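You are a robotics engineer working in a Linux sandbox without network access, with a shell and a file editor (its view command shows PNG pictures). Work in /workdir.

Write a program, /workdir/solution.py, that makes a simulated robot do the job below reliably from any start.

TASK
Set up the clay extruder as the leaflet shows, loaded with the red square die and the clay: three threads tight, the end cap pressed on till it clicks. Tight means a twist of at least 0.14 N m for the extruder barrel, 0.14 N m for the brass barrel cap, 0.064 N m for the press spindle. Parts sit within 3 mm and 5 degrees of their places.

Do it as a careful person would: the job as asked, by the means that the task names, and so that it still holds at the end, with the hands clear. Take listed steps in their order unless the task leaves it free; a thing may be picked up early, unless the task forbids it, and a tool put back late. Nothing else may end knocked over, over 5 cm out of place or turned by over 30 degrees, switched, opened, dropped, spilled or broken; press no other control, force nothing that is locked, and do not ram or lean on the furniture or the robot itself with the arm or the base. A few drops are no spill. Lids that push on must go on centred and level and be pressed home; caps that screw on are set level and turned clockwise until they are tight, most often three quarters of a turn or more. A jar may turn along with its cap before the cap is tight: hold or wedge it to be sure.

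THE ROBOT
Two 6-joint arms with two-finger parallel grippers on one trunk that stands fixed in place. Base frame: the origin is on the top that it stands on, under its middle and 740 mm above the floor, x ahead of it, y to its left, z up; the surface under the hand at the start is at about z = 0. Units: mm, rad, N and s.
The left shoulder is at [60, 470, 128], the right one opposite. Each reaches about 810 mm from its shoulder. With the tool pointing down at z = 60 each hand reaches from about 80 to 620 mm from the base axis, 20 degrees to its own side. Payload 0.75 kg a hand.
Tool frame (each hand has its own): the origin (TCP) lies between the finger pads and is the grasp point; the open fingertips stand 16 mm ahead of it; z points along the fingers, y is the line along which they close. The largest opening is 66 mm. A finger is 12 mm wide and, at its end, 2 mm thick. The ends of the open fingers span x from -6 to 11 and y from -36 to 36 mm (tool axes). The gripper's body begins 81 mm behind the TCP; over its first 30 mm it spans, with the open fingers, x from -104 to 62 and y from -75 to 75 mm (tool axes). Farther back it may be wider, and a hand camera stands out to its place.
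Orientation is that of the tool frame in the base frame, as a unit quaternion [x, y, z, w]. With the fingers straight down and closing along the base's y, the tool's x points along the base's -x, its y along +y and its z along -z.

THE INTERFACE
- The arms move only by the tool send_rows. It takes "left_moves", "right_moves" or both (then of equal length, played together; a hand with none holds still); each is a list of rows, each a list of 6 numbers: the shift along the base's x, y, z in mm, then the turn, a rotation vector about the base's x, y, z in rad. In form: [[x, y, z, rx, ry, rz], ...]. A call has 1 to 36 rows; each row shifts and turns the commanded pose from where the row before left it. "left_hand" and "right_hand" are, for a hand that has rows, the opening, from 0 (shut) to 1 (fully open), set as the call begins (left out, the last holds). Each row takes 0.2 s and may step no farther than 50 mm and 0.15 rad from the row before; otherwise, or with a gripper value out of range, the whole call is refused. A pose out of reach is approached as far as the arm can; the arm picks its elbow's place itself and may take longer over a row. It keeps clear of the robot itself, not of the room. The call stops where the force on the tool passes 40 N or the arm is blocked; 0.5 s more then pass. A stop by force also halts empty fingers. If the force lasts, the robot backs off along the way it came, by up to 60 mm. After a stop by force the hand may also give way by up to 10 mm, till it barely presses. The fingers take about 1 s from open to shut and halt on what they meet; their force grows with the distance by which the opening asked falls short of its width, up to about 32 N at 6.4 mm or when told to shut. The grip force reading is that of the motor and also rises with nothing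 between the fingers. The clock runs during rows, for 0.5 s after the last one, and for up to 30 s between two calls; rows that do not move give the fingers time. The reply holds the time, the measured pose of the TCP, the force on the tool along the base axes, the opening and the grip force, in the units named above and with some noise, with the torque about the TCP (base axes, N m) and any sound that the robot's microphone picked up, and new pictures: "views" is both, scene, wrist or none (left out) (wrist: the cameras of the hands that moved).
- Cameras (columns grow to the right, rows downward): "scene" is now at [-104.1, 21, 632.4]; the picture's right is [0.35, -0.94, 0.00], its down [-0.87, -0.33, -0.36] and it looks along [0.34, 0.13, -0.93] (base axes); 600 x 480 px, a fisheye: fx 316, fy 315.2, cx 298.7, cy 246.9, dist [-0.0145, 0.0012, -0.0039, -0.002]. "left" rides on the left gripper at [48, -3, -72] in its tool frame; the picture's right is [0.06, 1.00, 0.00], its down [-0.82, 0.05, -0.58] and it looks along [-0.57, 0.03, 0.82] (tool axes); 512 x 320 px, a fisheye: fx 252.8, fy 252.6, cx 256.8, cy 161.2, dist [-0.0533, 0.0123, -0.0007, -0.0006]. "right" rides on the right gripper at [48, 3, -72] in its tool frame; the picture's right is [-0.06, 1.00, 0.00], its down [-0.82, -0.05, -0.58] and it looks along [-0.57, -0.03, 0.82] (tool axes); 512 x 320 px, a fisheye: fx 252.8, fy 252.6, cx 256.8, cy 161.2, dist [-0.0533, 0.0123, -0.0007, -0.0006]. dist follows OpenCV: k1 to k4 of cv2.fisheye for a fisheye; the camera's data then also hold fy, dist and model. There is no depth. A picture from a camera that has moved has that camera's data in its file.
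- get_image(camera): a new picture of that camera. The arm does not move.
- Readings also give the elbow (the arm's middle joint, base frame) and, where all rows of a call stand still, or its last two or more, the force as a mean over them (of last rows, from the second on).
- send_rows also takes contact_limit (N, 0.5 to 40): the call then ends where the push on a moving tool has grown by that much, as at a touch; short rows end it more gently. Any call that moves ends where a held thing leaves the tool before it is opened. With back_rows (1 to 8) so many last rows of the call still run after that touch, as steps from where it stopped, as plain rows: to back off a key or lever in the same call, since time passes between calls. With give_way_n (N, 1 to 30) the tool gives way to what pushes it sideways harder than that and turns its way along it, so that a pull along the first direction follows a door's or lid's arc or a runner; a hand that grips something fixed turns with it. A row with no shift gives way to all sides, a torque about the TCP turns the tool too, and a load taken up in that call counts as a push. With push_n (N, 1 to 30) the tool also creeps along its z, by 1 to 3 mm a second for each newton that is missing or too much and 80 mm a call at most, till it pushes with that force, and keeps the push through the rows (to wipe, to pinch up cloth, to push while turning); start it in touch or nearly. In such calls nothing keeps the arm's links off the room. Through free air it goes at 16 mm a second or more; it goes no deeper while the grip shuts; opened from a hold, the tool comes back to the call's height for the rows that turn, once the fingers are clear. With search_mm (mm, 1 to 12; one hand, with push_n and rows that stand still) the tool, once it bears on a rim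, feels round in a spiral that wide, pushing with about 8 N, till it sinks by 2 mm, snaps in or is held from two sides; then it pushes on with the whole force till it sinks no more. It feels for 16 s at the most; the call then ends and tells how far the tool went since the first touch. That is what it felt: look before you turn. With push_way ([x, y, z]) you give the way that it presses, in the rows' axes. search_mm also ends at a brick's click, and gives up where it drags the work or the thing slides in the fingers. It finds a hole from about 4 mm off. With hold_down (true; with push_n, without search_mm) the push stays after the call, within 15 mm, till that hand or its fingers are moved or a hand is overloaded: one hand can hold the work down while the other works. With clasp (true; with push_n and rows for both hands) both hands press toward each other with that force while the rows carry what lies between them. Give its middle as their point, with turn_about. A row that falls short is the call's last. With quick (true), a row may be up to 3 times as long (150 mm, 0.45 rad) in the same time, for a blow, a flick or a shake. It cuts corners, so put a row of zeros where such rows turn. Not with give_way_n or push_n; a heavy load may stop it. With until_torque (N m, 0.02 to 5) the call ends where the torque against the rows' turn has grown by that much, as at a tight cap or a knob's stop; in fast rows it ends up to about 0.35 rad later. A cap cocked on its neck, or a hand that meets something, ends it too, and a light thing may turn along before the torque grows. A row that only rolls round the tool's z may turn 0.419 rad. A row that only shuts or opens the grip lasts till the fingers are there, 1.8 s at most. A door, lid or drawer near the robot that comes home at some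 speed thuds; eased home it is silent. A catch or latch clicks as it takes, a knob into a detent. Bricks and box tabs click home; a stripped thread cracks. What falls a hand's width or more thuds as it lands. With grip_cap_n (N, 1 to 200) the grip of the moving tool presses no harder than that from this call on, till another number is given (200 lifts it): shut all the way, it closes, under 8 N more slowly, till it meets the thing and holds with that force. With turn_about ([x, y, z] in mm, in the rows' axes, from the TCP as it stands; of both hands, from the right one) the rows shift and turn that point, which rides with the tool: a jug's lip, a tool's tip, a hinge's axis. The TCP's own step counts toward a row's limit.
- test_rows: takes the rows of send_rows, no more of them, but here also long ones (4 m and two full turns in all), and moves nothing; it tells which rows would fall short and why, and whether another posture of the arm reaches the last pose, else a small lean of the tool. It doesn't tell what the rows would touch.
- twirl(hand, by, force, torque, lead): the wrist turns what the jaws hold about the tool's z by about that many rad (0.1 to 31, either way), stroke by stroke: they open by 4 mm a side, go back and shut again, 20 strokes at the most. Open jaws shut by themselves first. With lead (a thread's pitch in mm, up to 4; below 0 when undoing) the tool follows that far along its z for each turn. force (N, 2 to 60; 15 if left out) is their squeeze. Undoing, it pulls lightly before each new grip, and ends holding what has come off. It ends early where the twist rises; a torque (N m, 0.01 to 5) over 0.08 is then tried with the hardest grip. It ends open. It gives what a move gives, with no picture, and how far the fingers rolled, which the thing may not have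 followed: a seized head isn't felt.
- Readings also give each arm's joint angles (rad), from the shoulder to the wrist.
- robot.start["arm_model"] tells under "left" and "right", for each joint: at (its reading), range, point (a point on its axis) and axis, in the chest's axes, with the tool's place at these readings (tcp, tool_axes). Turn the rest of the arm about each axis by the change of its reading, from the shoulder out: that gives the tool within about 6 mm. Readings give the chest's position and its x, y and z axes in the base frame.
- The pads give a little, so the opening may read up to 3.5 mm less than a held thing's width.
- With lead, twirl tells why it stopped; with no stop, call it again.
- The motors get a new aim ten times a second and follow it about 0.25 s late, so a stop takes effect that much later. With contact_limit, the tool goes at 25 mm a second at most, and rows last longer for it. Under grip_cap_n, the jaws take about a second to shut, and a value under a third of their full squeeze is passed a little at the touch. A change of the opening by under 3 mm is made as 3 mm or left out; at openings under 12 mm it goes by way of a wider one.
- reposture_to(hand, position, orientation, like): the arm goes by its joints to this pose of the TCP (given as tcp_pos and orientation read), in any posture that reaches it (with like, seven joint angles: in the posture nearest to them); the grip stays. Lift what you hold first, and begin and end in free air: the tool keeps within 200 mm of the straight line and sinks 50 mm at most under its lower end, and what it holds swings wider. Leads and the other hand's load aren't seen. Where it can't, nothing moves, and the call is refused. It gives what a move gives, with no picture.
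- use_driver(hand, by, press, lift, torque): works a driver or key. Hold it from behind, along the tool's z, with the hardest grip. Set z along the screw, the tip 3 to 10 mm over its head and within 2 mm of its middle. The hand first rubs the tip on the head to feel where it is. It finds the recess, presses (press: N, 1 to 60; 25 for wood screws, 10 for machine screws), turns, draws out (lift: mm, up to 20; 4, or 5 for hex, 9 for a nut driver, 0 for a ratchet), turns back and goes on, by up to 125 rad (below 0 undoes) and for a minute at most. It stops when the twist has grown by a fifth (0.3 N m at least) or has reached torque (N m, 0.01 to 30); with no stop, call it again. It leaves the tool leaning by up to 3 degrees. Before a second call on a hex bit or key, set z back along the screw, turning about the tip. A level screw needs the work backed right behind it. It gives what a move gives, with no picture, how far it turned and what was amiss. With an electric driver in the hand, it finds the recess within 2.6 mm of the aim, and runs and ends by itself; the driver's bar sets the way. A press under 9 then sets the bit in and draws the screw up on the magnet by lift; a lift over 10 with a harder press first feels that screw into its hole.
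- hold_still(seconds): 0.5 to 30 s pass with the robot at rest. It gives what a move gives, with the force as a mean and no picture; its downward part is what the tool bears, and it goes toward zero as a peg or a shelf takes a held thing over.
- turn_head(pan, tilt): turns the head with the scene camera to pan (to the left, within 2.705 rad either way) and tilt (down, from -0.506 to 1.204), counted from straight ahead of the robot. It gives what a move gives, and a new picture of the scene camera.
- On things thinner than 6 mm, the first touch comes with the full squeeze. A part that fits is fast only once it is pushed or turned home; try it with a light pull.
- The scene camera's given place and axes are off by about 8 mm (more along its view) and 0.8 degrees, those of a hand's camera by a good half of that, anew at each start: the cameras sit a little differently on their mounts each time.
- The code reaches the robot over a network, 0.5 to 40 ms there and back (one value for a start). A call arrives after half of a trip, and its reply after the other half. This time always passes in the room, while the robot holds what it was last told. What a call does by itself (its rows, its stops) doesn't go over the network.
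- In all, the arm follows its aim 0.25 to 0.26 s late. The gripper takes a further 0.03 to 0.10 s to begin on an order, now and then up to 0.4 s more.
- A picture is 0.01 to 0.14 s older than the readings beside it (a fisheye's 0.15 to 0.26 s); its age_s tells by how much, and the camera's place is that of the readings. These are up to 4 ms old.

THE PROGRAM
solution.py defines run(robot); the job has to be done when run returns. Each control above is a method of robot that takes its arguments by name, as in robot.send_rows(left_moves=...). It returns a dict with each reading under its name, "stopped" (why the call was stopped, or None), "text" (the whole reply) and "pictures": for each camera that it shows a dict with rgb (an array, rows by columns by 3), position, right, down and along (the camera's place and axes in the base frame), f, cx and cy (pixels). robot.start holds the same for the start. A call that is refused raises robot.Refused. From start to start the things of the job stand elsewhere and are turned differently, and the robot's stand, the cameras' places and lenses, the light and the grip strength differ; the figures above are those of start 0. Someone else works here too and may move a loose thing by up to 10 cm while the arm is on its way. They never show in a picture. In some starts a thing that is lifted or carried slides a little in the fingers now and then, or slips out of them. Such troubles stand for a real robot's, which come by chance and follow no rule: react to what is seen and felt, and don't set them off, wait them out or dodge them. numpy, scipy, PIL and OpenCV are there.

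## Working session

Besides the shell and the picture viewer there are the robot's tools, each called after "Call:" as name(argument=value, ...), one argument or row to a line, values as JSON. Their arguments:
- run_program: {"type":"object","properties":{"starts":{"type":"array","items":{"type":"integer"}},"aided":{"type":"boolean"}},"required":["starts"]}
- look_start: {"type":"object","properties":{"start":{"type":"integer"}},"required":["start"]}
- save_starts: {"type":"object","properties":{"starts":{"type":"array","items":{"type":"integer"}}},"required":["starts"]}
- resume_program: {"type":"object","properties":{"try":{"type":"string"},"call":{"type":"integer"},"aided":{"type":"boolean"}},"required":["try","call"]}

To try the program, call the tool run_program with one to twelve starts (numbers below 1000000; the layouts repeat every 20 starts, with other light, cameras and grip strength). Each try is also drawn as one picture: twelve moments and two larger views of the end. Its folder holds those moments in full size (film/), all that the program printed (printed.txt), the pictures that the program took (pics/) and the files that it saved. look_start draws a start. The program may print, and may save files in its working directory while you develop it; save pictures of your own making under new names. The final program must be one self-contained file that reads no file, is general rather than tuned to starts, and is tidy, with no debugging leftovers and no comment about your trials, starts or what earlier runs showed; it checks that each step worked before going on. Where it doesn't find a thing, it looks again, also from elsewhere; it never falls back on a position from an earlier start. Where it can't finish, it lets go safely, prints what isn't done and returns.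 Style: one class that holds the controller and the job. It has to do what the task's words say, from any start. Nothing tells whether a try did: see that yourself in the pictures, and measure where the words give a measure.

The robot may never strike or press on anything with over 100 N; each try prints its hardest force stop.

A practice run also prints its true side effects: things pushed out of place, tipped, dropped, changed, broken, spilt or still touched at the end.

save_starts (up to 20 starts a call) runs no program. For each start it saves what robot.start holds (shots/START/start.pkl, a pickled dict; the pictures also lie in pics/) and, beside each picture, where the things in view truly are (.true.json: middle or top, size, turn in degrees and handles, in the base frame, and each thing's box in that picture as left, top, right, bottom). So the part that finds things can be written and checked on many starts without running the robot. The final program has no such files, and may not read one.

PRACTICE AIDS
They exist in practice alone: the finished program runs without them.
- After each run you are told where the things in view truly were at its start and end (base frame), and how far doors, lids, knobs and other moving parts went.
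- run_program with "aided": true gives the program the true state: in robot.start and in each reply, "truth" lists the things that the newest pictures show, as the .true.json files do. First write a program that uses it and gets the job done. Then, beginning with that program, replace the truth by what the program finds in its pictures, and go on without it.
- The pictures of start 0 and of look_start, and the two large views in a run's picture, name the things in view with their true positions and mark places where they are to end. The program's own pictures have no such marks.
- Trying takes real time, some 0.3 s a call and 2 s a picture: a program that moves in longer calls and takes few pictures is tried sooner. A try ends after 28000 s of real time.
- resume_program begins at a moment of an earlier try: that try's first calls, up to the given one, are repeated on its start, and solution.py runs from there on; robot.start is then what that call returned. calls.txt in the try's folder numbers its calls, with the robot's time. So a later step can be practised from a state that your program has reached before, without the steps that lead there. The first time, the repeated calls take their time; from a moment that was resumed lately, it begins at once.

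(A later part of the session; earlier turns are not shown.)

```bash
cd /workdir/work && cat src/80_fitting.py src/30_vision.py
```

```text
    # -------- fitting

    def held_at(self, arm):
        """The held part's pose in the stand's axes."""
        return inv(self.stand) @ self.tool(arm) @ arm.grip

    def holding_at(self, arm, places, yaws):
        """The postures that give the held part these places and turns in the stand's axes."""
        return self.postures(arm, self.stand @ pose(places, about(2, yaws)) @ inv(arm.grip))

    def descend(self, arm, goal, first, last, rub=False):
        """Tells the soft arm to take the held part from one height to another over a pose in the stand's axes.

        What stops the part is pressed gently by that, and with rub the hand then goes round in a small circle.
        """
        places = np.outer(np.r_[first, np.linspace(first, last, 2 + int(abs(first - last) / 1.5))], UP)
        if rub:
            places = np.vstack([places, np.c_[ngon(10, 2.5), np.full(10, last)], last * UP])
        self.follow(arm, self.postures(arm, self.stand @ pose(places - goal[2, 3] * UP) @ goal @ inv(arm.grip)))
        return self.held_at(arm)[2, 3]

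    def pass_rim(self, arm, goal, rim, turns):
        """Feels for the way past an edge, a little aside and at last turned if need be. Tells whether it found one."""
        tries = [pose(offset) @ goal for offset in PECKS] + [goal @ standing(yaw=turn) for turn in turns]
        return any(self.descend(arm, tried, rim + 2.5, rim - 4, trial > 0) < max(rim - 2, goal[2, 3] + 1.3)
                   for trial, tried in enumerate(tries))

    def lower(self, arm, goal, rims):
        """Sets the held part down at a pose in the stand's axes, past the edges at these heights.

        Tells whether it got there. A thread may stay on its edge, since it drops in as it is turned.
        """
        rest = goal[2, 3]
        if rims:
            over = self.stand @ raised(goal, rims[0] + 2.5 - rest) @ inv(arm.grip)
            self.glide(arm, self.line(arm, over, 2))
            self.settle(arm, over, arm.grip[:3, 3])
        for rim in [rim for rim in rims if rim > rest + 1.5]:
            if not self.pass_rim(arm, goal, rim, () if rim == rims[0] else (0.25, -0.25, 0.5)) and rim > rest + 4:
                return False
        for rub in (False, True):
            if self.descend(arm, goal, self.held_at(arm)[2, 3], rest - 4, rub) < rest + 3:
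                break
        if rims and rims[0] < rest + 10:
            self.check_grip(arm)
        return self.is_down(arm, goal)

    def is_down(self, arm, goal):
        """Tells whether the held part is at a pose in the stand's axes, so that it may be let go."""
        at, play = self.held_at(arm), 2 if arm.held == 'spindle' else 8
        level = at[:3, 2] @ goal[:3, 2] > np.cos(0.15)
        return level and norm((at - goal)[:2, 3]) < play and at[2, 3] < goal[2, 3] + 3.3

    def slide(self, arm, yaw):
        """Slides the held tray into the stand's tunnel as far as the back wall. Tells whether it got there."""
        start, seat = self.held_at(arm)[0, 3], resting('tray')[:3, 3]
        if start < seat[0] - 30:
            front = (inv(self.held_at(arm)) @ pose(self.held_at(arm)[:3, 3] + (65, 0, 0)))[:3, 3]
            mouth = self.stand @ standing(seat[0] - 64, 0, seat[2] + 4, yaw) @ inv(arm.grip)
            self.glide(arm, self.line(arm, mouth, 4))
            self.settle(arm, mouth, apply(arm.grip, front))
            start = self.held_at(arm)[0, 3]
        for end in (max(start, seat[0] - 46), seat[0] + 2.5):
            places = np.linspace((start, 0, seat[2] + 4), (end, 0, seat[2] + 3), 2 + int((end - start) / 3))
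            self.follow(arm, self.holding_at(arm, places, yaw))
            start = self.held_at(arm)[0, 3]
            if start < end - 7:
                return False
        self.follow(arm, self.holding_at(arm, np.linspace(places[-1], seat + (2, 0, -3), 4), yaw))
        return True

    def strokes(self, arm, name, tool, yaws):
        """How far clockwise a hand can follow a part from each turn; tool is its pose at the turn 0."""
        turns = np.linspace(TURN, 0, 72, endpoint=False)
        joints = self.postures(arm, self.stand @ pose(turn=about(2, turns)) @ tool)
        fine = within_range(joints, 0.1)
        fine[fine] = self.clearance(arm, joints[fine], STEPS[name].width + 14, self.obstacles(arm, ('stand',))) > 10
        firsts = np.round(-np.asarray(yaws) / TURN * 72).astype(int)
        return np.maximum(np.cumprod(fine[(firsts[:, None] + np.arange(72)) % 72], 1).sum(1) - 1, 0) * TURN / 72

    def regrip(self, arm, height):
        """Opens the fingers, swings back round the part and grips it anew. Gives its turn and the next stroke."""
        name, step = arm.held, STEPS[arm.held]
        self.relax(arm)
        self.set_fingers(arm, step.width + 14)
        yaws, holds = self.seat_yaws(name), [grasp_of(step, 0, tilt) for tilt in TILTS]
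        strokes = np.array([self.strokes(arm, name, raised(hold, height), yaws) for hold in holds])
        best = np.argmax(strokes.max(1) - 0.7 * tilt_cost(np.array(TILTS)))
        yaw, stroke, arm.grip = yaws[strokes[best].argmax()], strokes[best].max(), inv(holds[best])
        back = self.holding_at(arm, height * UP, yaw - np.linspace(stroke, 0, 2 + int(stroke / 0.17)))
        back = back[abs(back - self.posture(arm)).sum(1).argmin():]
        self.glide(arm, np.vstack([self.line(arm, self.tool(arm, back[0]), 6), back]))
        self.settle(arm, self.tool(arm, back[-1]), tolerance=1.2)
        self.close_on(arm, name, step.width)
        return yaw, stroke

    def screw(self, arm, yaw):
        """Turns the held part clockwise, stroke by stroke, until it is tight.

        Where the thread's end is due or a twist has been felt, it goes in small steps, till the twist has
        grown well beyond what is needed.
        """
        name, step, small = arm.held, STEPS[arm.held], 0.08
        length = (step.rest - step.seat) / step.pitch * TURN
        stroke = self.strokes(arm, name, resting(name) @ inv(arm.grip), [yaw])[0]
        turned, wary_till, felt = self.wound.get(name, 0.0), 0.0, [FREE_TWIST] * 3

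        def height(angle):
            return step.rest - step.pitch * np.minimum(angle, length) / TURN

        while turned < length + 1.5 * TURN:
            self.wound[name] = min(turned, length - 1.2)
            if stroke < small / 2:
                yaw, stroke = self.regrip(arm, height(turned))
            wary = turned < wary_till or turned > length - 1.2
            reach = min(stroke, small if wary else min(length - turned - 1.1, 1.5))
            turns = np.linspace(0, reach, 2 + int(reach / 0.085))[1:]
            path = self.holding_at(arm, np.outer(height(turned + turns) - 4 * (turned < 1), UP), yaw - turns)
            if self.follow(arm, path, **({} if wary else {'until_torque': 0.2})):
                turned += max(wrap(yaw - yaw_of(self.held_at(arm))), small)
                stroke, wary_till = 0.0, turned + 0.6
                continue
            yaw, stroke, turned = yaw - reach, stroke - reach, turned + reach
            felt.append(self.reply[arm.name + '_wrist_torque'][2])
            excess = np.array(felt[-5:]) - np.percentile(felt, 40) - step.twist_needed
            self.trace(arm, name, turned, felt, excess)
            if wary and (excess[-1] > 0.17 or (excess > 0.06).sum() >= 3):
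                return
        raise RuntimeError(f'the {name} does not get tight')

    def press(self, arm):
        """Presses the held end cap down, harder and harder, till its click is heard."""
        posture = self.posture(arm)
        for force in (10, 14, 18, 23, 28):
            self.follow(arm, [posture], ease=4, push=force)
            if arm.held in self.fastened:
                return
        raise RuntimeError('the end cap does not click')

    def shows_colour(self, view, name):
        """Tells the tray, or a die or clay that was lost, by its colour from its empty seat, whose edges look alike."""
        if name != 'tray' and not (name in self.upset and name in ('die', 'clay')):
            return True
        top = lattice((-55, -45, -35, 35, 45, 55), (-12, 0, 12)) if name == 'tray' else ngon(12, 12.5)
        points = apply(inv(self.stand) @ self.places[name], np.c_[top, np.full(len(top), KINDS[name].height)])
        camera = inv(self.stand) @ view.camera(view.eye.state)
        pixels, free = project(view, apply(inv(camera), points))[None], ~hidden(self.stack(), points, camera[:3, 3])
        if name == 'tray':
            return (read_at(likeness(view, KINDS['stand']), pixels)[0, free] > 0.3).sum() < 0.2 * free.sum()
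        return (read_at(likeness(view, KINDS[name]), pixels)[0, free] > 0.1).sum() > 0.7 * free.sum()

    def suppose_on_extruder(self, name, yaw=0.0):
        """Notes a lost part as having fallen into its place, which is then looked at."""
        height = STEPS[name].rest if name in FASTENED else STEPS[name].seat
        self.places[name] = self.stand @ standing(*resting(name)[:2, 3], height, self.nearest_yaw(name, yaw))

    def sight_hexagon(self, arm):
        """Measures the turn of the spindle on the extruder from several sides, since its hexagon is small."""
        seen = [self.places['spindle']]
        for view in self.look_round(arm, [apply(seen[0], 72 * UP)], (110, 125, 140, 160), 4):
            if self.sight_stand(view) and self.measure(view, 'spindle', on_extruder('spindle')):
                seen.append(self.places['spindle'])
        yaws = np.array([yaw_of(where) for where in seen])
        apart = wrap(6 * (yaws - yaws[:, None])) / 6
        middlemost = abs(apart).sum(1).argmin()
        self.places['spindle'] = seen[middlemost] @ standing(yaw=np.median(apart[middlemost]))
        self.trace3(arm, yaws)

    def inspect(self, arm, name):
        """Looks at how a part sits on the extruder, from elsewhere too if need be, and notes it as fitted if it is."""
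        points = outline(KINDS[name].solids, UP, 6)[0]
        points = apply(self.places[name], points[points[:, 2] > KINDS[name].height - 2.5])
        looks = (self.look_round(some, points, (130, 170, 220, 280), 3) for some in (arm, self.other(arm)))
        for view in chain.from_iterable(looks):
            self.sight_stand(view)
            if self.measure(view, name, on_extruder(name)) and self.shows_colour(view, name):
                break
        else:
            self.forget(name)
            raise RuntimeError(f'the {name} is not seen on the extruder')
        if name == 'spindle' and name in self.fastened:
            self.sight_hexagon(view.eye)
        seen = inv(self.stand) @ self.places[name]
        yaw = self.nearest_yaw(name, yaw_of(seen))
        seat = standing(*resting(name)[:2, 3], STEPS[name].seat, yaw)
        off = untwist(inv(seat) @ seen)
        self.trace2(arm, name, off)
        askew = off[2] > 5 or name in ('tray', 'die') and (abs(off) > (1.8, 1.8, 4.0, 0.06, 0.06, 0.05)).any()
        if not askew and (name in self.fastened or name not in FASTENED):
            self.fitted[name] = seen if name == 'tray' else seat @ standing(yaw=off[5])
            del self.places[name]

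    def install(self, arm, yaw):
        """Fits the held part, which is at its entry or already on the extruder, lets go and looks at it."""
        name, step = arm.held, STEPS[arm.held]
        if name not in self.wound:
            if not (self.slide(arm, yaw) if name == 'tray' else self.lower(arm, resting(name, yaw), step.rims)):
                raise RuntimeError(f'the {name} does not go in')
        if step.pitch:
            self.screw(arm, yaw)
            self.fastened.add(name)
        if name == 'end cap':
            self.press(arm)
        self.let_go(arm, standing(*resting(name)[:2, 3], step.seat, yaw_of(self.held_at(arm))))
        self.inspect(arm, name)

# ---------------------------------------------------------------- pictures

def make_view(picture):
    """A picture as brightness, red and blue in logarithms, with its lens and a mask of what is of no use."""
    logs = np.log(cv2.GaussianBlur(picture['rgb'].astype(np.float32), (0, 0), 0.7) + 20)
    height, width = logs.shape[:2]
    rows, columns = np.mgrid[:height, :width]
    mask = np.hypot(columns - width / 2, rows - height / 2) > picture['f']
    mask[:3] = mask[-3:] = mask[:, :3] = mask[:, -3:] = True
    left, _, right = np.linalg.svd(np.c_[picture['right'], picture['down'], picture['along']])
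    return Record(tones=np.dstack([logs.mean(2), logs[..., 0] - logs[..., 1], logs[..., 2] - logs[..., 1]]),
                  focal=np.array([picture['f'], picture['fy']]), middle=np.array([picture['cx'], picture['cy']]),
                  bend=picture['dist'], mask=mask.astype(np.uint8), given=pose(picture['position'], left @ right),
                  flows={}, table=None)


def project(view, points):
    """Pixels of points that are given in the fisheye's own axes."""
    radius = np.hypot(points[..., 0], points[..., 1]) + 1e-9
    angle = np.minimum(np.arctan2(radius, points[..., 2]), 1.5)
    scale = angle * np.polyval(np.r_[view.bend[::-1], 1], angle ** 2) / radius
    return view.middle + view.focal * points[..., :2] * scale[..., None]


def read_at(image, pixels, outside=0):
    """The image's values at a table (rows by columns by 2) of pixels."""
    return cv2.remap(image, pixels.astype(np.float32), None, cv2.INTER_LINEAR, borderValue=outside)


def silhouette(view, frame, solids):
    """The pixels that the solids cover; frame is their pose in the camera's axes."""
    image = np.zeros_like(view.mask)
    for solid in solids:
        points = apply(frame, outline([solid], inv(frame)[:3, 3], 4)[0])
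        if (points[:, 2] > 0).sum() > 2:
            pixels = project(view, points[points[:, 2] > 0])
            cv2.fillConvexPoly(image, cv2.convexHull(pixels.round().astype(np.int32)), 1)
    return image


def grown(image, pixels):
    return cv2.dilate(image, cv2.getStructuringElement(cv2.MORPH_ELLIPSE, (2 * pixels + 1,) * 2))


def changed(before, after):
    """The pixels near which a picture shows something that an earlier one from about the same place did not."""
    near = np.ones((5, 5), np.uint8)
    beyond = after - np.clip(after, cv2.erode(before, near), cv2.dilate(before, near))
    return grown((cv2.GaussianBlur(norm(beyond, axis=2), (0, 0), 1.5) > 0.03).astype(np.uint8), 4)


def table_tones(view):
    """What the bare table would look like at each pixel, with its light and shade."""
    if view.table is None:
        pixels = project(view, apply(inv(view.camera(view.eye.state)), TABLE_POINTS))[None]
        usual = np.median(read_at(view.tones, pixels)[read_at(view.mask, pixels, 1) == 0], 0)
        apart = view.tones - usual
        bare = ((norm(apart[..., 1:], axis=2) < 0.05) & (view.mask == 0)).astype(np.float32)
        shade, weight = (cv2.GaussianBlur(image, (0, 0), 25) for image in (bare * apart[..., 0], bare))
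        view.table = usual + (shade / (weight + 0.02))[..., None] * (1, 0, 0)
    return view.table


def likeness(view, thing):
    """How well each pixel has the thing's colour, from 0 to 1."""
    apart = (((view.tones - table_tones(view) - thing.colour) / thing.spread) ** 2).sum(2)
    return ((view.mask == 0) / (1 + (apart / 4.5) ** 3)).astype(np.float32)


def colour_score(view, frame, thing):
    """The share of the thing's colour inside its patch, less that around the thing."""
    like, free = likeness(view, thing), view.mask == 0
    patch = silhouette(view, frame, thing.patch) > 0
    whole = silhouette(view, frame, thing.solids)
    around = (grown(whole, 5) > grown(whole, 1)) & free
    if (patch & free).sum() < max(10, 0.3 * patch.sum()) or not around.any():
        return 0.0
    return like[patch & free].mean() - like[around].mean()


def edges_of(view, frame, solids, step, blockers=()):
    """The visible edge points of solids: their places, pixels, normals in the picture and weights.

    Solids that are given as a pair of arrays are ready points and directions.
    Blockers are pairs of solids and their pose in the camera's axes.
    """
    if isinstance(solids, tuple):
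        points, ways = solids
        keep = np.ones(len(points), bool)
    else:
        points, ways = outline(solids, inv(frame)[:3, 3], step)
        keep = ~hidden(solids, points, inv(frame)[:3, 3])
    for others, where in blockers:
        keep &= ~hidden(others, apply(inv(where) @ frame, points), inv(where)[:3, 3])
    pixels = project(view, apply(frame, points))
    along = (project(view, apply(frame, points + 0.1 * ways)) - pixels) * 10 * step
    length = norm(along, axis=1) + 1e-9
    keep &= read_at(view.mask, pixels[None], 1)[0] == 0
    normals = np.c_[-along[:, 1], along[:, 0]] / length[:, None]
    return points[keep], pixels[keep], normals[keep], np.minimum(length[keep] / 4, 1)


def flow(view, blur):
    """The blurred field of edge directions, as doubled angles."""
    if blur not in view.flows:
        dx, dy = (cv2.Sobel(view.tones, cv2.CV_32F, *order) / 8 for order in ((1, 0), (0, 1)))
        xx, xy, yy = (dx * dx).sum(2), (dx * dy).sum(2), (dy * dy).sum(2)
        strength = np.sqrt(xx + yy) + 1e-6
        gain = (view.mask == 0) / strength / (strength + 0.04)
        view.flows[blur] = cv2.GaussianBlur(np.dstack([(xx - yy) * gain, 2 * xy * gain]), (0, 0), blur)
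    return view.flows[blur]


def shift_scores(view, frame, solids, shifts, blur, blockers=()):
    """How well the solids' edges lie on the picture's, for each shift along their own axes."""
    points, _, normals, weights = edges_of(view, frame, solids, 4, blockers)
    if len(points) < 5:
        return np.zeros(len(shifts))
    doubled = np.c_[normals[:, 0] ** 2 - normals[:, 1] ** 2, 2 * normals.prod(1)] * weights[:, None] / weights.sum()
    return np.concatenate([
        np.einsum('spk,pk->s', read_at(flow(view, blur), project(view, apply(frame, points + some[:, None]))), doubled)
        for some in np.array_split(shifts, 1 + len(shifts) // 500)])


def best_shift(view, solids, place, mean, cov, blur, blockers):
    """Shifts the solids, as far as the covariance allows, onto the picture's edges. Gives the score and the state."""
    frame, moves = place(mean), slopes(place, mean)[:3]
    eye, spread = inv(frame)[:3, 3], moves @ cov @ moves.T
    step = 1.2 * blur * max(norm(eye), 60) / view.focal[0]
    axes = np.linalg.svd(eye[None])[2]
    reaches = 3 * np.sqrt(np.diag(axes @ spread @ axes.T))
    shifts = lattice(span(reaches[0], 2.5 * step), span(reaches[1], step), span(reaches[2], step)) @ axes
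    unlikely = np.einsum('si,ij,sj->s', shifts, np.linalg.inv(spread + step ** 2 / 4 * np.eye(3)), shifts)
    shifts, unlikely = shifts[unlikely < 10], unlikely[unlikely < 10]
    scores = shift_scores(view, frame, solids, shifts, blur, blockers) * (1 - 0.015 * unlikely)
    shift = np.linalg.solve(spread + step ** 2 / 12 * np.eye(3), shifts[scores.argmax()])
    return scores.max(), mean + cov @ moves.T @ shift


def nearest_edges(view, pixels, normals, reach):
    """For each pixel the offset along its normal to the likeliest edge, and that edge's strength."""
    offsets = np.arange(-reach - 1.5, reach + 1.6, 0.5)
    line = pixels[:, None] + offsets[:, None] * normals[:, None]
    aside = 1.5 * np.c_[normals[:, 1], -normals[:, 0]][:, None]
    profile = sum(cv2.remap(view.tones, (line + side * aside).astype(np.float32), None, cv2.INTER_CUBIC,
                            borderMode=cv2.BORDER_REPLICATE) for side in (-1, 0, 1)) / 3
    slope = norm(profile[:, 4:] - profile[:, :-4], axis=2) / 2
    before, here, after, offsets = slope[:, :-2], slope[:, 1:-1], slope[:, 2:], offsets[3:-3]
    merit = ((here >= before) & (here > after) & (read_at(view.mask, line[:, 3:-3], 1) == 0)) * np.minimum(here, 0.08)
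    merit = merit * np.exp(-0.5 * (offsets / (0.6 * reach)) ** 2)
    best = np.arange(len(pixels)), merit.argmax(1)
    fraction = 0.25 * (before - after)[best] / np.minimum((before - 2 * here + after)[best], -1e-9)
    found = merit[best] > 0
    return np.where(found, offsets[best[1]] + fraction, 0), np.where(found, here[best], 0)


def slopes(place, state):
    """The twist of the pose place(state) per unit of each number of the state."""
    back = inv(place(state))
    steps = np.array([back @ place(state + step) - np.eye(4) for step in 1e-5 * np.eye(len(state))]) / 1e-5
    return np.vstack([steps[:, :3, 3].T, steps[:, 2, 1], steps[:, 0, 2], steps[:, 1, 0]])


def refine(view, solids, place, mean, cov, state, reaches, blockers):
    """Draws the solids' edges to the nearest of the picture's, which are sought within each reach (pixels) in turn."""
    prior = np.linalg.inv(cov)
    for reach in reaches:
        frame = place(state)
        points, pixels, normals, weights = edges_of(view, frame, solids, 2, blockers)
        if weights.sum() < 4:
            return Record(state=mean, cov=cov, found=0.0, merit=0.0)
        offsets, strength = nearest_edges(view, pixels, normals, reach)
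        rates = np.stack([((project(view, apply(frame @ twist(step), points)) - pixels) * normals).sum(1) / 1e-5
                          for step in 1e-5 * np.eye(6)], 1) @ slopes(place, state)
        trust = weights * np.clip((strength - 0.012) / 0.04, 0, 1) * min(2, 120 / weights.sum())
        step = np.zeros(len(state))
        for _ in range(4):
            pull = rates.T * trust / (1 + ((rates @ step - offsets) / (0.25 * reach)) ** 2) ** 1.5
            step = np.linalg.solve(pull @ rates + prior, pull @ offsets - prior @ (state - mean))
        state = state + step
    miss = rates @ step - offsets
    match = np.minimum(strength / 0.05, 1) * np.exp(-2 * miss ** 2)
    telling = weights * np.sqrt((rates @ np.linalg.inv(rates.T * weights @ rates + prior) * rates).sum(1))
    return Record(state=state, cov=np.linalg.inv(pull @ rates + prior),
                  found=np.average((abs(miss) < 1) & (strength > 0.02), weights=weights),
                  merit=np.average(match, weights=telling) - 0.002 * (state - mean) @ prior @ (state - mean))


def fit(view, solids, place, mean, cov, reaches, blockers=()):
    """Fits the solids' edges to the picture. place(state) is their pose in the camera's axes.

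    The state has a Gaussian prior. A coarse search, over shifts and the most doubtful turn, gives the starts.
    The result holds the new state, its covariance, the share of edges found and a merit to compare fits by.
    """
    turns = slopes(place, mean)[3:]
    sizes, axes = np.linalg.eigh(turns @ cov @ turns.T)
    lever = cov @ turns.T @ axes[:, -1] / sizes[-1]
    angles = span(1.6 * np.sqrt(sizes[-1]), 0.045)
    rest = cov - np.outer(lever, lever) * max(sizes[-1] - 0.025 ** 2, 0)
    starts = sorted((best_shift(view, solids, place, mean + angle * lever, rest, reaches[0] / 3, blockers)
                     for angle in angles), key=lambda start: -start[0])
    results = [refine(view, solids, place, mean, cov, state, reaches, blockers) for _, state in starts[:3]]
    return max(results, key=lambda result: result.merit)


def colour_peaks(view, thing, possible, count):
    """Poses on the table where the thing's footprint best covers its colour; possible tells where it may be."""
    cell = 2.5
    xs, ys = np.arange(-150, 620, cell), np.arange(-580, 580, cell)
    ground = np.dstack([*np.meshgrid(xs, ys), np.full((len(ys), len(xs)), thing.level)])
    chart = read_at(likeness(view, thing), project(view, apply(inv(view.camera(view.eye.state)), ground)))
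    size = norm(apply(thing.rest, outline(thing.patch, UP, 4)[0])[:, :2], axis=1).max()
    cells = np.dstack(np.meshgrid(span(size + 12, cell), span(size + 12, cell), [thing.level]))
    scores = []
    for yaw in thing.yaws:
        gap = distance(thing.patch, apply(inv(standing(yaw=yaw) @ thing.rest), cells))
        inside, around = gap < 0.01, (gap > 4) & (gap < 11)
        scores.append(cv2.filter2D(chart, -1, inside / inside.sum() - 0.8 * around / around.sum()))
    best, which = np.max(scores, 0) * possible(ground), np.argmax(scores, 0)
    peaks = []
    while len(peaks) < count and best.max() > 0.12:
        row, column = np.unravel_index(best.argmax(), best.shape)
        peaks += [standing(xs[column], ys[row], 0, thing.yaws[which[row, column]] + flip) @ thing.rest
                  for flip in thing.flips]
        cv2.circle(best, (int(column), int(row)), int(max(size, 20) / cell), 0, -1)
    return peaks
```

```bash
cd /workdir/work && cat dev.py && cat devsol.sh perchsol.sh final.sh t_perch.py && ls /workdir /workdir/tries 2>/dev/null | tail -40
```

```text
import sys,os,pickle,time,traceback,json
sys.path.insert(0,'/workdir/work')
import numpy as np, cv2
import job
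from job import *
np.set_printoptions(precision=1,suppress=True,linewidth=220)
TN={'tray':'catch tray','block':'spindle block','cap':'brass barrel cap','wheel':'hand wheel','barrel':'extruder barrel','clay':'terracotta clay roll','die':'square die','spindle':'press spindle'}
LOG=open('log.txt','a')
def log(*a):
    print(f'[{P.n}]',*a,file=LOG,flush=True)
class P:
    n=0
class Proxy:
    def __init__(s,r): s.r=r; s.start=r.start; s.Refused=r.Refused; s.truth={}; s.when={}; s.pic=None
    def __getattr__(s,k):
        f=getattr(s.r,k)
        def g(**kw):
            rep=f(**kw); P.n+=1
            for t in rep.get('truth') or []: s.truth[t['name']]=t; s.when[t['name']]=P.n
            for c in (rep.get('pictures') or {}).values(): s.pic=c
            if rep.get('stopped'): log('STOP',k,rep['stopped'])
            for line in rep['text'].split('\n'):
                if 'sound' in line.lower() or 'hear' in line.lower(): log('SOUND',line,rep.get('heard'))
            return rep
        return g
def overlay(view,items,name,scale=2):
    im=cv2.resize((255*(view.rgb[:,:,::-1]/255.)**.75).astype(np.uint8),None,fx=scale,fy=scale,interpolation=cv2.INTER_CUBIC)
    for frame,solids in items:
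        try: px=edges_of(view,frame,solids,1.2)[1]
        except Exception: continue
        for u,v in (px+.5)*scale:
            if 0<=u<im.shape[1] and 0<=v<im.shape[0]: im[int(v),int(u)]=(255,0,255)
    cv2.imwrite(name,im,[cv2.IMWRITE_JPEG_QUALITY,92,cv2.IMWRITE_JPEG_SAMPLING_FACTOR,cv2.IMWRITE_JPEG_SAMPLING_FACTOR_444])
_mv=job.make_view
def mv(p):
    v=_mv(p); v.rgb=p['rgb']; v.n=P.n; v.k=0; return v
job.make_view=mv
_fit=job.fit
SAVE=[False]; DUMP=[True]
def fit2(view,solids,place,mean,cov,reaches,blockers=()):
    r=_fit(view,solids,place,mean,cov,reaches,blockers)
    if view.rgb.shape[1]==512:
        view.k+=1; who=sys._getframe(1).f_code.co_name
        if who=='register': who=sys._getframe(2).f_code.co_name
        if who=='recognise' and r.found<.5: return r
        d=untwist(inv(place(mean))@place(r.state))
        log(f' fit {view.n}_{view.k} {who} found {r.found:.2f} merit {r.merit:.2f} moved',d[:3],np.degrees(d[3:]))
        if DUMP[0]:
            nm=[k for k,t in KINDS.items() if t.solids is solids]; nm=nm[0] if nm else who
            cam=view.camera(view.eye.state) if hasattr(view,'eye') else None
            pickle.dump(dict(name=nm,who=who,rgb=view.rgb,mask=np.packbits(view.mask),focal=view.focal,middle=view.middle,bend=view.bend,frame=place(r.state),prior=place(mean),found=r.found,cam=cam,blockers=blockers,solids=solids),open(f'f{view.n:04d}_{view.k}.pkl','wb'))
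        if SAVE[0]: overlay(view,[(place(r.state),solids)],f'o{view.n:04d}_{view.k}.jpg')
    return r
job.fit=fit2
class Dev(ExtruderJob):
    def tr(s,name):
        t=s.robot.truth.get(TN.get(name,name)); return t and (t['centre'],t['yaw'],t['tilt'],t['foot_top_z'])
    def ft(s,arm):
        r=s.reply; n=arm.name
        return f"F{np.array(r.get(n+'_mean force',r[n+'_ft_force']))} T{np.round(r[n+'_wrist_torque'],2).tolist()} open {r[n+'_opening']} grip {r[n+'_finger_force']}"
    def follow(s,arm,path,*a,**k):
        q0=s.posture(arm); out=super().follow(arm,path,*a,**k)
        if len(path):
            q=s.posture(arm); e=s.tool(arm)[:3,3]-s.tool(arm,path[-1])[:3,3]
            f=sys._getframe(1); f=f.f_back if f.f_code.co_name=='glide' else f
            log('  go',arm.name[0],f.f_code.co_name,len(path),'at',s.tool(arm)[:3,3],'err',e,'dq',(1000*(q-path[-1])).round().astype(int))
        return out
    def mark(s,label):
        d={k:v for k,v in s.__dict__.items() if k not in('robot','reply','overviews','setbacks')}
        pickle.dump((P.n,d),open(f'ck_{label}.pkl','wb')); log('CHECKPOINT',label)
    def restore(s,folder,label):
        P.n,d=pickle.load(open(f'/workdir/runs/{folder}/ck_{label}.pkl','rb')); s.__dict__.update(d)
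    def foot(s,arm): return s.held_at(arm)[:3,3]
    def trace(s,arm,name,turned,felt,excess):
        log('  tw',name,round(turned/TURN,3),felt[-1],round(excess[-1],2),s.foot(arm),s.opening(arm))
    def trace2(s,arm,name,off):
        log('INSPECT',name,off[:3],np.degrees(off[3:]),'truth',s.tr(name),'stand',s.stand[:2,3])
        if name in ('wheel','end cap') and s.tr('wheel') and s.tr('spindle'): log('HEX',name,(s.tr('wheel')[1]-s.tr('spindle')[1]+30)%60-30,s.tr('wheel')[1],s.tr('spindle')[1],'believed',[round(np.degrees(yaw_of(s.stand@s.fitted[n]))) for n in ('wheel','spindle') if n in s.fitted])
    def trace3(s,arm,yaws):
        t=s.tr('spindle'); z=(t[1] if t else 0)+30
        log('YAWS',(np.degrees(yaws)-z+30)%60-30,'final %.1f'%((np.degrees(yaw_of(s.places['spindle']))-z+30)%60-30))
    def setback(s,e):
        log('SETBACK',type(e).__name__ if type(e) is not RuntimeError else '',e,'<',' '.join(f.name for f in traceback.extract_tb(e.__traceback__)[1:]))
    def advance(s,name):
        s.mark(f'{P.n}'); log('ADVANCE',name,'t',s.reply['t']); super().advance(name)
    def take(s,name,to_fit):
        arm=super().take(name,to_fit); T=s.tool(arm)
        log('TOOK',name,arm.name,'fit' if to_fit else 'aside','at',(T@arm.grip)[:3,3],'tilt %.2f'%np.arccos(-T[2,2]),'yaw %.0f'%np.degrees(yaw_of(T@arm.grip)),s.ft(arm),s.tr(name)); return arm
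    def check_grip(s,arm):
        g=arm.grip; v=super().check_grip(arm); d=untwist(inv(g)@arm.grip)
        if norm(d[:3])>1.5 or norm(d[3:])>.04: log('SLID',arm.held,d[:3],np.degrees(d[3:]),s.tr(arm.held))
        t=s.tr(arm.held); W=s.tool(arm)@arm.grip
        if t: log(' GRIP',arm.held,'est-true',apply(W,(0,0,KINDS[arm.held].height/2))-t[0],'lean %.1f true %s'%(np.degrees(np.arccos(W[2,2])),t[2]),'at',s.foot(arm))
        return v
    def lower(s,arm,goal,rims):
        n=P.n; ok=super().lower(arm,goal,rims); at=s.held_at(arm)
        log('LOWER',arm.held,ok,P.n-n,s.foot(arm),'lean %.0f'%np.degrees(np.arccos(at[2,2])),s.ft(arm),s.tr(arm.held)); return ok
    def screw(s,arm,yaw):
        super().screw(arm,yaw); log('TIGHT',arm.held,s.ft(arm))
    def survey(s):
        super().survey(); log('SURVEY missing',s.missing())
        for n in s.upset:
            w=s.places.get(n); log('UPSET',n,None if w is None else (apply(w,KINDS[n].height/2*UP),round(np.degrees(tip_of(w))),round(np.degrees(yaw_of(w)))),'truth',s.tr(n))
    def identify(s,name):
        super().identify(name)
        if name in s.upset:
            w=s.places[name]; log('EXAM',name,apply(w,KINDS[name].height/2*UP),round(np.degrees(tip_of(w))),round(np.degrees(yaw_of(w))),'truth',s.tr(name))
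    def run(s):
        super().run(); log('FINAL',*[f"{n} {s.tr(n)[0][2]:.0f} yaw {s.tr(n)[1]:.0f} tilt {s.tr(n)[2]}" for n in ('die',) if s.tr(n)],'age',s.robot.when.get('square die'))
    def txt(s): return ' | '.join(l for l in s.reply['text'].split('\n') if not any(l.startswith(k) for k in ('left_','right_','t:','chest','head','truth')))[:500]
def guard(f):
    try: f()
    except Exception:
        log(traceback.format_exc()); print('EXC',traceback.format_exc()[-400:])
class Drop(Dev):
    """dev test: lets parts fall on their way, then runs the normal recovery till they stand again"""
    armed=None
    def glide(s,arm,path,ease=1):
        if s.armed and arm.held==s.armed and sys._getframe(1).f_code.co_name=='travel':
            s.armed=None; k=max(1,int(len(path)*s.rng.uniform(.15,.6)))
            s.follow(arm,path[:k]); log('DROP',arm.held,'at',(s.tool(arm)@arm.grip)[:3,3])
            s.follow(arm,path[k:k+3],**{arm.name+'_hand':1.0}); s.reply=s.robot.hold_still(seconds=2); s.set_fingers(arm,0)
            raise RuntimeError('dropped on purpose')
        return super().glide(arm,path,ease)
    def recover(s,name,drop=True):
        dropped=not drop
        for attempt in range(8):
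            try:
                if not s.informed:
                    s.take_stock(keep=attempt%3!=2 and name in [a.held for a in s.arms]); s.informed=True
                if name in s.fitted: return
                if dropped and name in s.places and upright(s.places[name]) and not any(a.held for a in s.arms):
                    if name=='spindle' or s.mounted(name): s.examine2(name); return
                    if s.examine2(name): return
                if not dropped: s.armed=name; dropped=True
                s.advance(name)
            except (RuntimeError,s.robot.Refused) as e:
                s.setback(e); s.informed=False
    def examine2(s,name):
        if name in FALLS and name in s.loose():
            s.identify(name); return upright(s.places[name])
        plan=s.choose(name,s.arms,False); s.set_fingers(plan.arm,66)
        s.hover(plan.arm,s.places[name]@plan.grasp,plan.over+55,plan.over); s.examine(plan.arm,name,8)
        return upright(s.places[name])
    def drops(s,names):
        s.rng=np.random.default_rng(int(abs(s.reply['left_tcp_pos'][0]*1000)))
        for name in s.rng.permutation(names).tolist():
            s.recover(name); s.armed=None; log('RESULT',name,s.tr(name)); 
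        s.persist(s.tidy)
        for arm in s.arms:
            s.persist(lambda: s.free_hand(arm,keep=False)); s.persist(lambda: s.park(arm))
class DropJob(Dev):
    """dev test: the whole job, letting each part fall once early in its carry"""
    def glide(s,arm,path,ease=1):
        if arm.held in s.todo and arm.lean is None and sys._getframe(1).f_code.co_name=='travel' and len(path)>5:
            s.todo.remove(arm.held); k=min(int(s.rng.integers(3,11)),len(path)-3)
            s.follow(arm,path[:k]); log('DROP',arm.held,'at',(s.tool(arm)@arm.grip)[:3,3])
            s.follow(arm,path[k:k+2],**{arm.name+'_hand':1.0}); s.reply=s.robot.hold_still(seconds=2); s.set_fingers(arm,0)
            raise RuntimeError('dropped on purpose')
        return super().glide(arm,path,ease)
    def go(s,names):
        s.rng=np.random.default_rng(int(abs(s.reply['left_tcp_pos'][0]*1000))); s.todo=set(names); s.run()
class Perch(Drop):
    """dev test: lets each part go just over the plate's edge, the plate or the block, then runs the recovery"""
    def toss(s,name):
        arm=s.pick(name,False); s.check_grip(arm); s.upset.add(name); s.moved.discard(name); rng=s.rng
        for _ in range(300):
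            u=rng.uniform()
            if u<.2 and not s.spindle_in_block: p=s.places['block'][:3,3]+np.r_[rng.normal(0,14,2),32]
            else:
                p=np.r_[rng.uniform(-130,80),rng.uniform(-82,82),8]
                if abs(p[1])<30 and -95<p[0]<45: continue
                p=apply(s.stand,p)
            w=standing(*p[:2],p[2]+rng.uniform(6,70),rng.uniform(0,TURN))@pose(turn=about(1,rng.uniform(0,.5)))
            q=s.postures(arm,w@inv(arm.grip))
            if awkwardness(q)<3 and s.clearance(arm,q,66,s.obstacles(arm),s.load(arm))[0]>4: break
        s.travel(arm,q); log('DROP',name,'at',(s.tool(arm)@arm.grip)[:3,3])
        s.set_fingers(arm,66); s.reply=s.robot.hold_still(seconds=2); arm.held=None; s.dropped.add(name); s.informed=False
    def run1(s,name):
        tossed=False
        for attempt in range(9):
            try:
                if not s.informed:
                    s.take_stock(keep=attempt%3!=2 and name in [a.held for a in s.arms]); s.informed=True
                arm=next((a for a in s.arms if a.held==name),None)
                if arm: s.set_aside(arm)
                elif not tossed: s.toss(name); tossed=True; continue
                else:
                    s.mark(f'{P.n}'); log('ADVANCE',name,'t',s.reply['t'])
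                    if name in s.upset: s.identify(name)
                    w=s.places[name]; direct=not upright(w) and s.in_the_way(name) is None
                    arm=s.pick(name,direct); s.check_grip(arm); s.set_aside(arm)
                    if not direct: s.moved.add(name)
                if tossed and upright(s.places[name]): return True
            except s.setbacks as e:
                s.setback(e); s.informed=False
    def go(s,names,first=()):
        s.rng=np.random.default_rng(int(abs(s.reply['left_tcp_pos'][0]*1000)))
        if first and s.rng.uniform()<.5: first=()
        for name in first: s.fit_part(name)
        for name in s.rng.permutation([n for n in names if n not in first]).tolist():
            ok=s.run1(name); log('RESULT',name,ok,s.tr(name))
            if not ok: s.fitted.setdefault(name,standing(z=-500)); s.places.pop(name,None); s.upset.discard(name)
        for arm in s.arms:
            s.persist(lambda: s.free_hand(arm,keep=False)); s.persist(lambda: s.park(arm))
#!/bin/bash
cd /workdir/work; ./build.sh; cat > /workdir/solution.py <<'E'
import sys; sys.path.insert(0,'/workdir/work')
from dev import *
def run(robot):
    guard(Dev(Proxy(robot)).run)
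E
#!/bin/bash
cd /workdir/work; ./build.sh; cat > /workdir/solution.py <<F
import sys; sys.path.insert(0,'/workdir/work')
from dev import *
SAVE[0]=False; DUMP[0]=True
def run(robot):
    guard(lambda: Perch(Proxy(robot)).go($1))
F
#!/bin/bash
# writes the self-contained program
cd /workdir/work; ./build.sh; grep -v 'self\.trace[23]\?(' job.py > /workdir/solution.py; awk 'length>120{print FILENAME": "FNR" too long"}' /workdir/solution.py
from off import *
import job,glob,re,ast
def view_of(f,j):
    d=pickle.load(open(f,'rb')); h,w=d['rgb'].shape[:2]
    v=make_view(dict(rgb=d['rgb'],f=d['focal'][0],fy=d['focal'][1],cx=d['middle'][0],cy=d['middle'][1],dist=d['bend'],right=[1,0,0],down=[0,1,0],along=[0,0,1],position=[0,0,0]))
    v.mask=np.unpackbits(d['mask'])[:h*w].reshape(h,w).copy(); v.eye=Record(state=np.zeros(6),cov=np.diag([.7,.7,.7,.004,.004,.004])**2); v.camera=lambda s:d['cam']@twist(s); v.rgb=d['rgb']; return v
def cases(folder):
    """identify views of a run: (checkpoint, call, name, truth)"""
    out=[]; ck=name=truth=None; tr={}; seen=set()
    for l in open(f'/workdir/runs/{folder}/log.txt'):
        n=int(l[1:l.index(']')]) if l.startswith('[') else 0
        m=re.search(r'(UPSET|EXAM) ([a-z ]+?) [\[(N].*truth (\(.*\))',l)
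        if m: tr[m[2]]=ast.literal_eval(m[3])
        if 'ADVANCE' in l: ck=n; name=re.search(r'ADVANCE (.*) t ',l)[1]; first=True
        if ' fit ' in l and 'recognise' in l and n not in seen: seen.add(n); out.append([ck,n,name,tr.get(name)])
        if m and m[1]=='EXAM' and out: out[-1][3]=tr[m[2]]
    return out
def test(folder,ck,n,name,t,verbose=False):
    j=at(folder,ck); f=sorted(glob.glob(f'/workdir/runs/{folder}/f{n:04d}_*.pkl'))[-1]; v=view_of(f,j)
    middle=apply(j.places[name],KINDS[name].height/2*UP); t0=time.time(); w=j.recognise(v,name,middle)
    s='None' if w is None else '%s tip %.0f sunk %.1f%s'%(apply(w,KINDS[name].height/2*UP)-t[0],np.degrees(tip_of(w)),j.sunk(name,w),' P'*int(perched(name,w)))
    print(folder[:3],folder[9:],n,name,'z',t[0][2],'tilt',t[2],'| off %.0f |'%norm((middle-t[0])[:2]),s,'%.0fs'%(time.time()-t0),flush=True)
if __name__=='__main__':
    for folder in sys.argv[2:]:
        for c in cases(folder):
            if c[3] and (sys.argv[1]=='all' or c[2] in sys.argv[1].replace('_',' ').split(',')): test(folder,*c)
/workdir:
pics
runs
shots
solution.py
start0
work
```

```bash
cd /workdir/runs/045_start306 && cat printed.txt && ls && ls pics | tail -70 | tr '\n' ' ' && sed -n '385,440p' calls.txt | cut -c1-150
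```

```text
Setback: the tray is not where it was.
Setback: the spindle has slipped out of the fingers.
Setback: the spindle is not in its block.
Setback: the spindle cannot be gripped where it stands.
Setback: the spindle is not where it was.
Setback: the spindle is not where it seemed to be.
Setback: the spindle cannot be gripped where it stands.
Setback: the spindle cannot be gripped where it stands.
Setback: the spindle is not where it was.
Setback: the spindle is not where it was.
Setback: the spindle is not where it was.
Setback: the spindle cannot be gripped where it stands.
Setback: the spindle cannot be gripped where it stands.
Setback: the spindle cannot be gripped where it stands.
Setback: the spindle cannot be gripped where it stands.
Not done: spindle, wheel, end cap.
calls.txt
film
film.png
pics
printed.txt
solution.py
601_right.json 601_right.png 607_scene.json 607_scene.png 608_scene.json 608_scene.png 609_scene.json 609_scene.png 610_scene.json 610_scene.png 611_scene.json 611_scene.png 612_scene.json 612_scene.png 614_right.json 614_right.png 620_scene.json 620_scene.png 621_scene.json 621_scene.png 622_scene.json 622_scene.png 623_scene.json 623_scene.png 624_scene.json 624_scene.png 625_scene.json 625_scene.png 627_right.json 627_right.png 633_scene.json 633_scene.png 634_scene.json 634_scene.png 635_scene.json 635_scene.png 636_scene.json 636_scene.png 637_scene.json 637_scene.png 638_scene.json 638_scene.png 640_right.json 640_right.png 646_scene.json 646_scene.png 647_scene.json 647_scene.png 648_scene.json 648_scene.png 649_scene.json 649_scene.png 650_scene.json 650_scene.png 651_scene.json 651_scene.png 653_right.json 653_right.png 659_scene.json 659_scene.png 660_scene.json 660_scene.png 661_scene.json 661_scene.png 662_scene.json 662_scene.png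 663_scene.json 663_scene.png 664_scene.json 664_scene.png 385 722.4 s send_rows
386 722.4 s test_rows
387 723.1 s send_rows
388 725.9 s send_rows
389 726.6 s send_rows
390 727.8 s test_rows
391 728.9 s send_rows
392 730.0 s send_rows
393 730.7 s send_rows
394 732.2 s test_rows
395 732.9 s send_rows
396 734.2 s send_rows
397 736.5 s send_rows
398 737.6 s send_rows
399 739.0 s send_rows
400 740.1 s send_rows
401 740.8 s send_rows
402 741.9 s send_rows
403 742.9 s send_rows
404 745.8 s send_rows
405 746.5 s reposture_to
406 747.5 s turn_head
407 747.6 s get_image
408 751.3 s test_rows
409 752.6 s send_rows
410 755.4 s send_rows
411 756.1 s send_rows
412 757.9 s send_rows
413 758.6 s send_rows
414 759.7 s send_rows
415 760.4 s send_rows
416 763.1 s send_rows
417 764.2 s turn_head
418 764.2 s get_image
419 769.9 s turn_head
420 770.0 s get_image
421 773.8 s turn_head
422 773.9 s get_image
423 779.1 s send_rows
424 779.8 s send_rows
425 814.3 s send_rows
426 815.0 s send_rows
427 845.8 s send_rows
428 846.5 s send_rows
429 847.7 s send_rows
430 848.4 s send_rows
431 855.4 s send_rows
432 856.8 s turn_head
433 856.9 s get_image
434 861.6 s turn_head
435 861.7 s get_image
436 864.8 s turn_head
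437 864.8 s get_image
438 870.2 s send_rows
439 870.9 s send_rows
440 898.6 s test_rows
```

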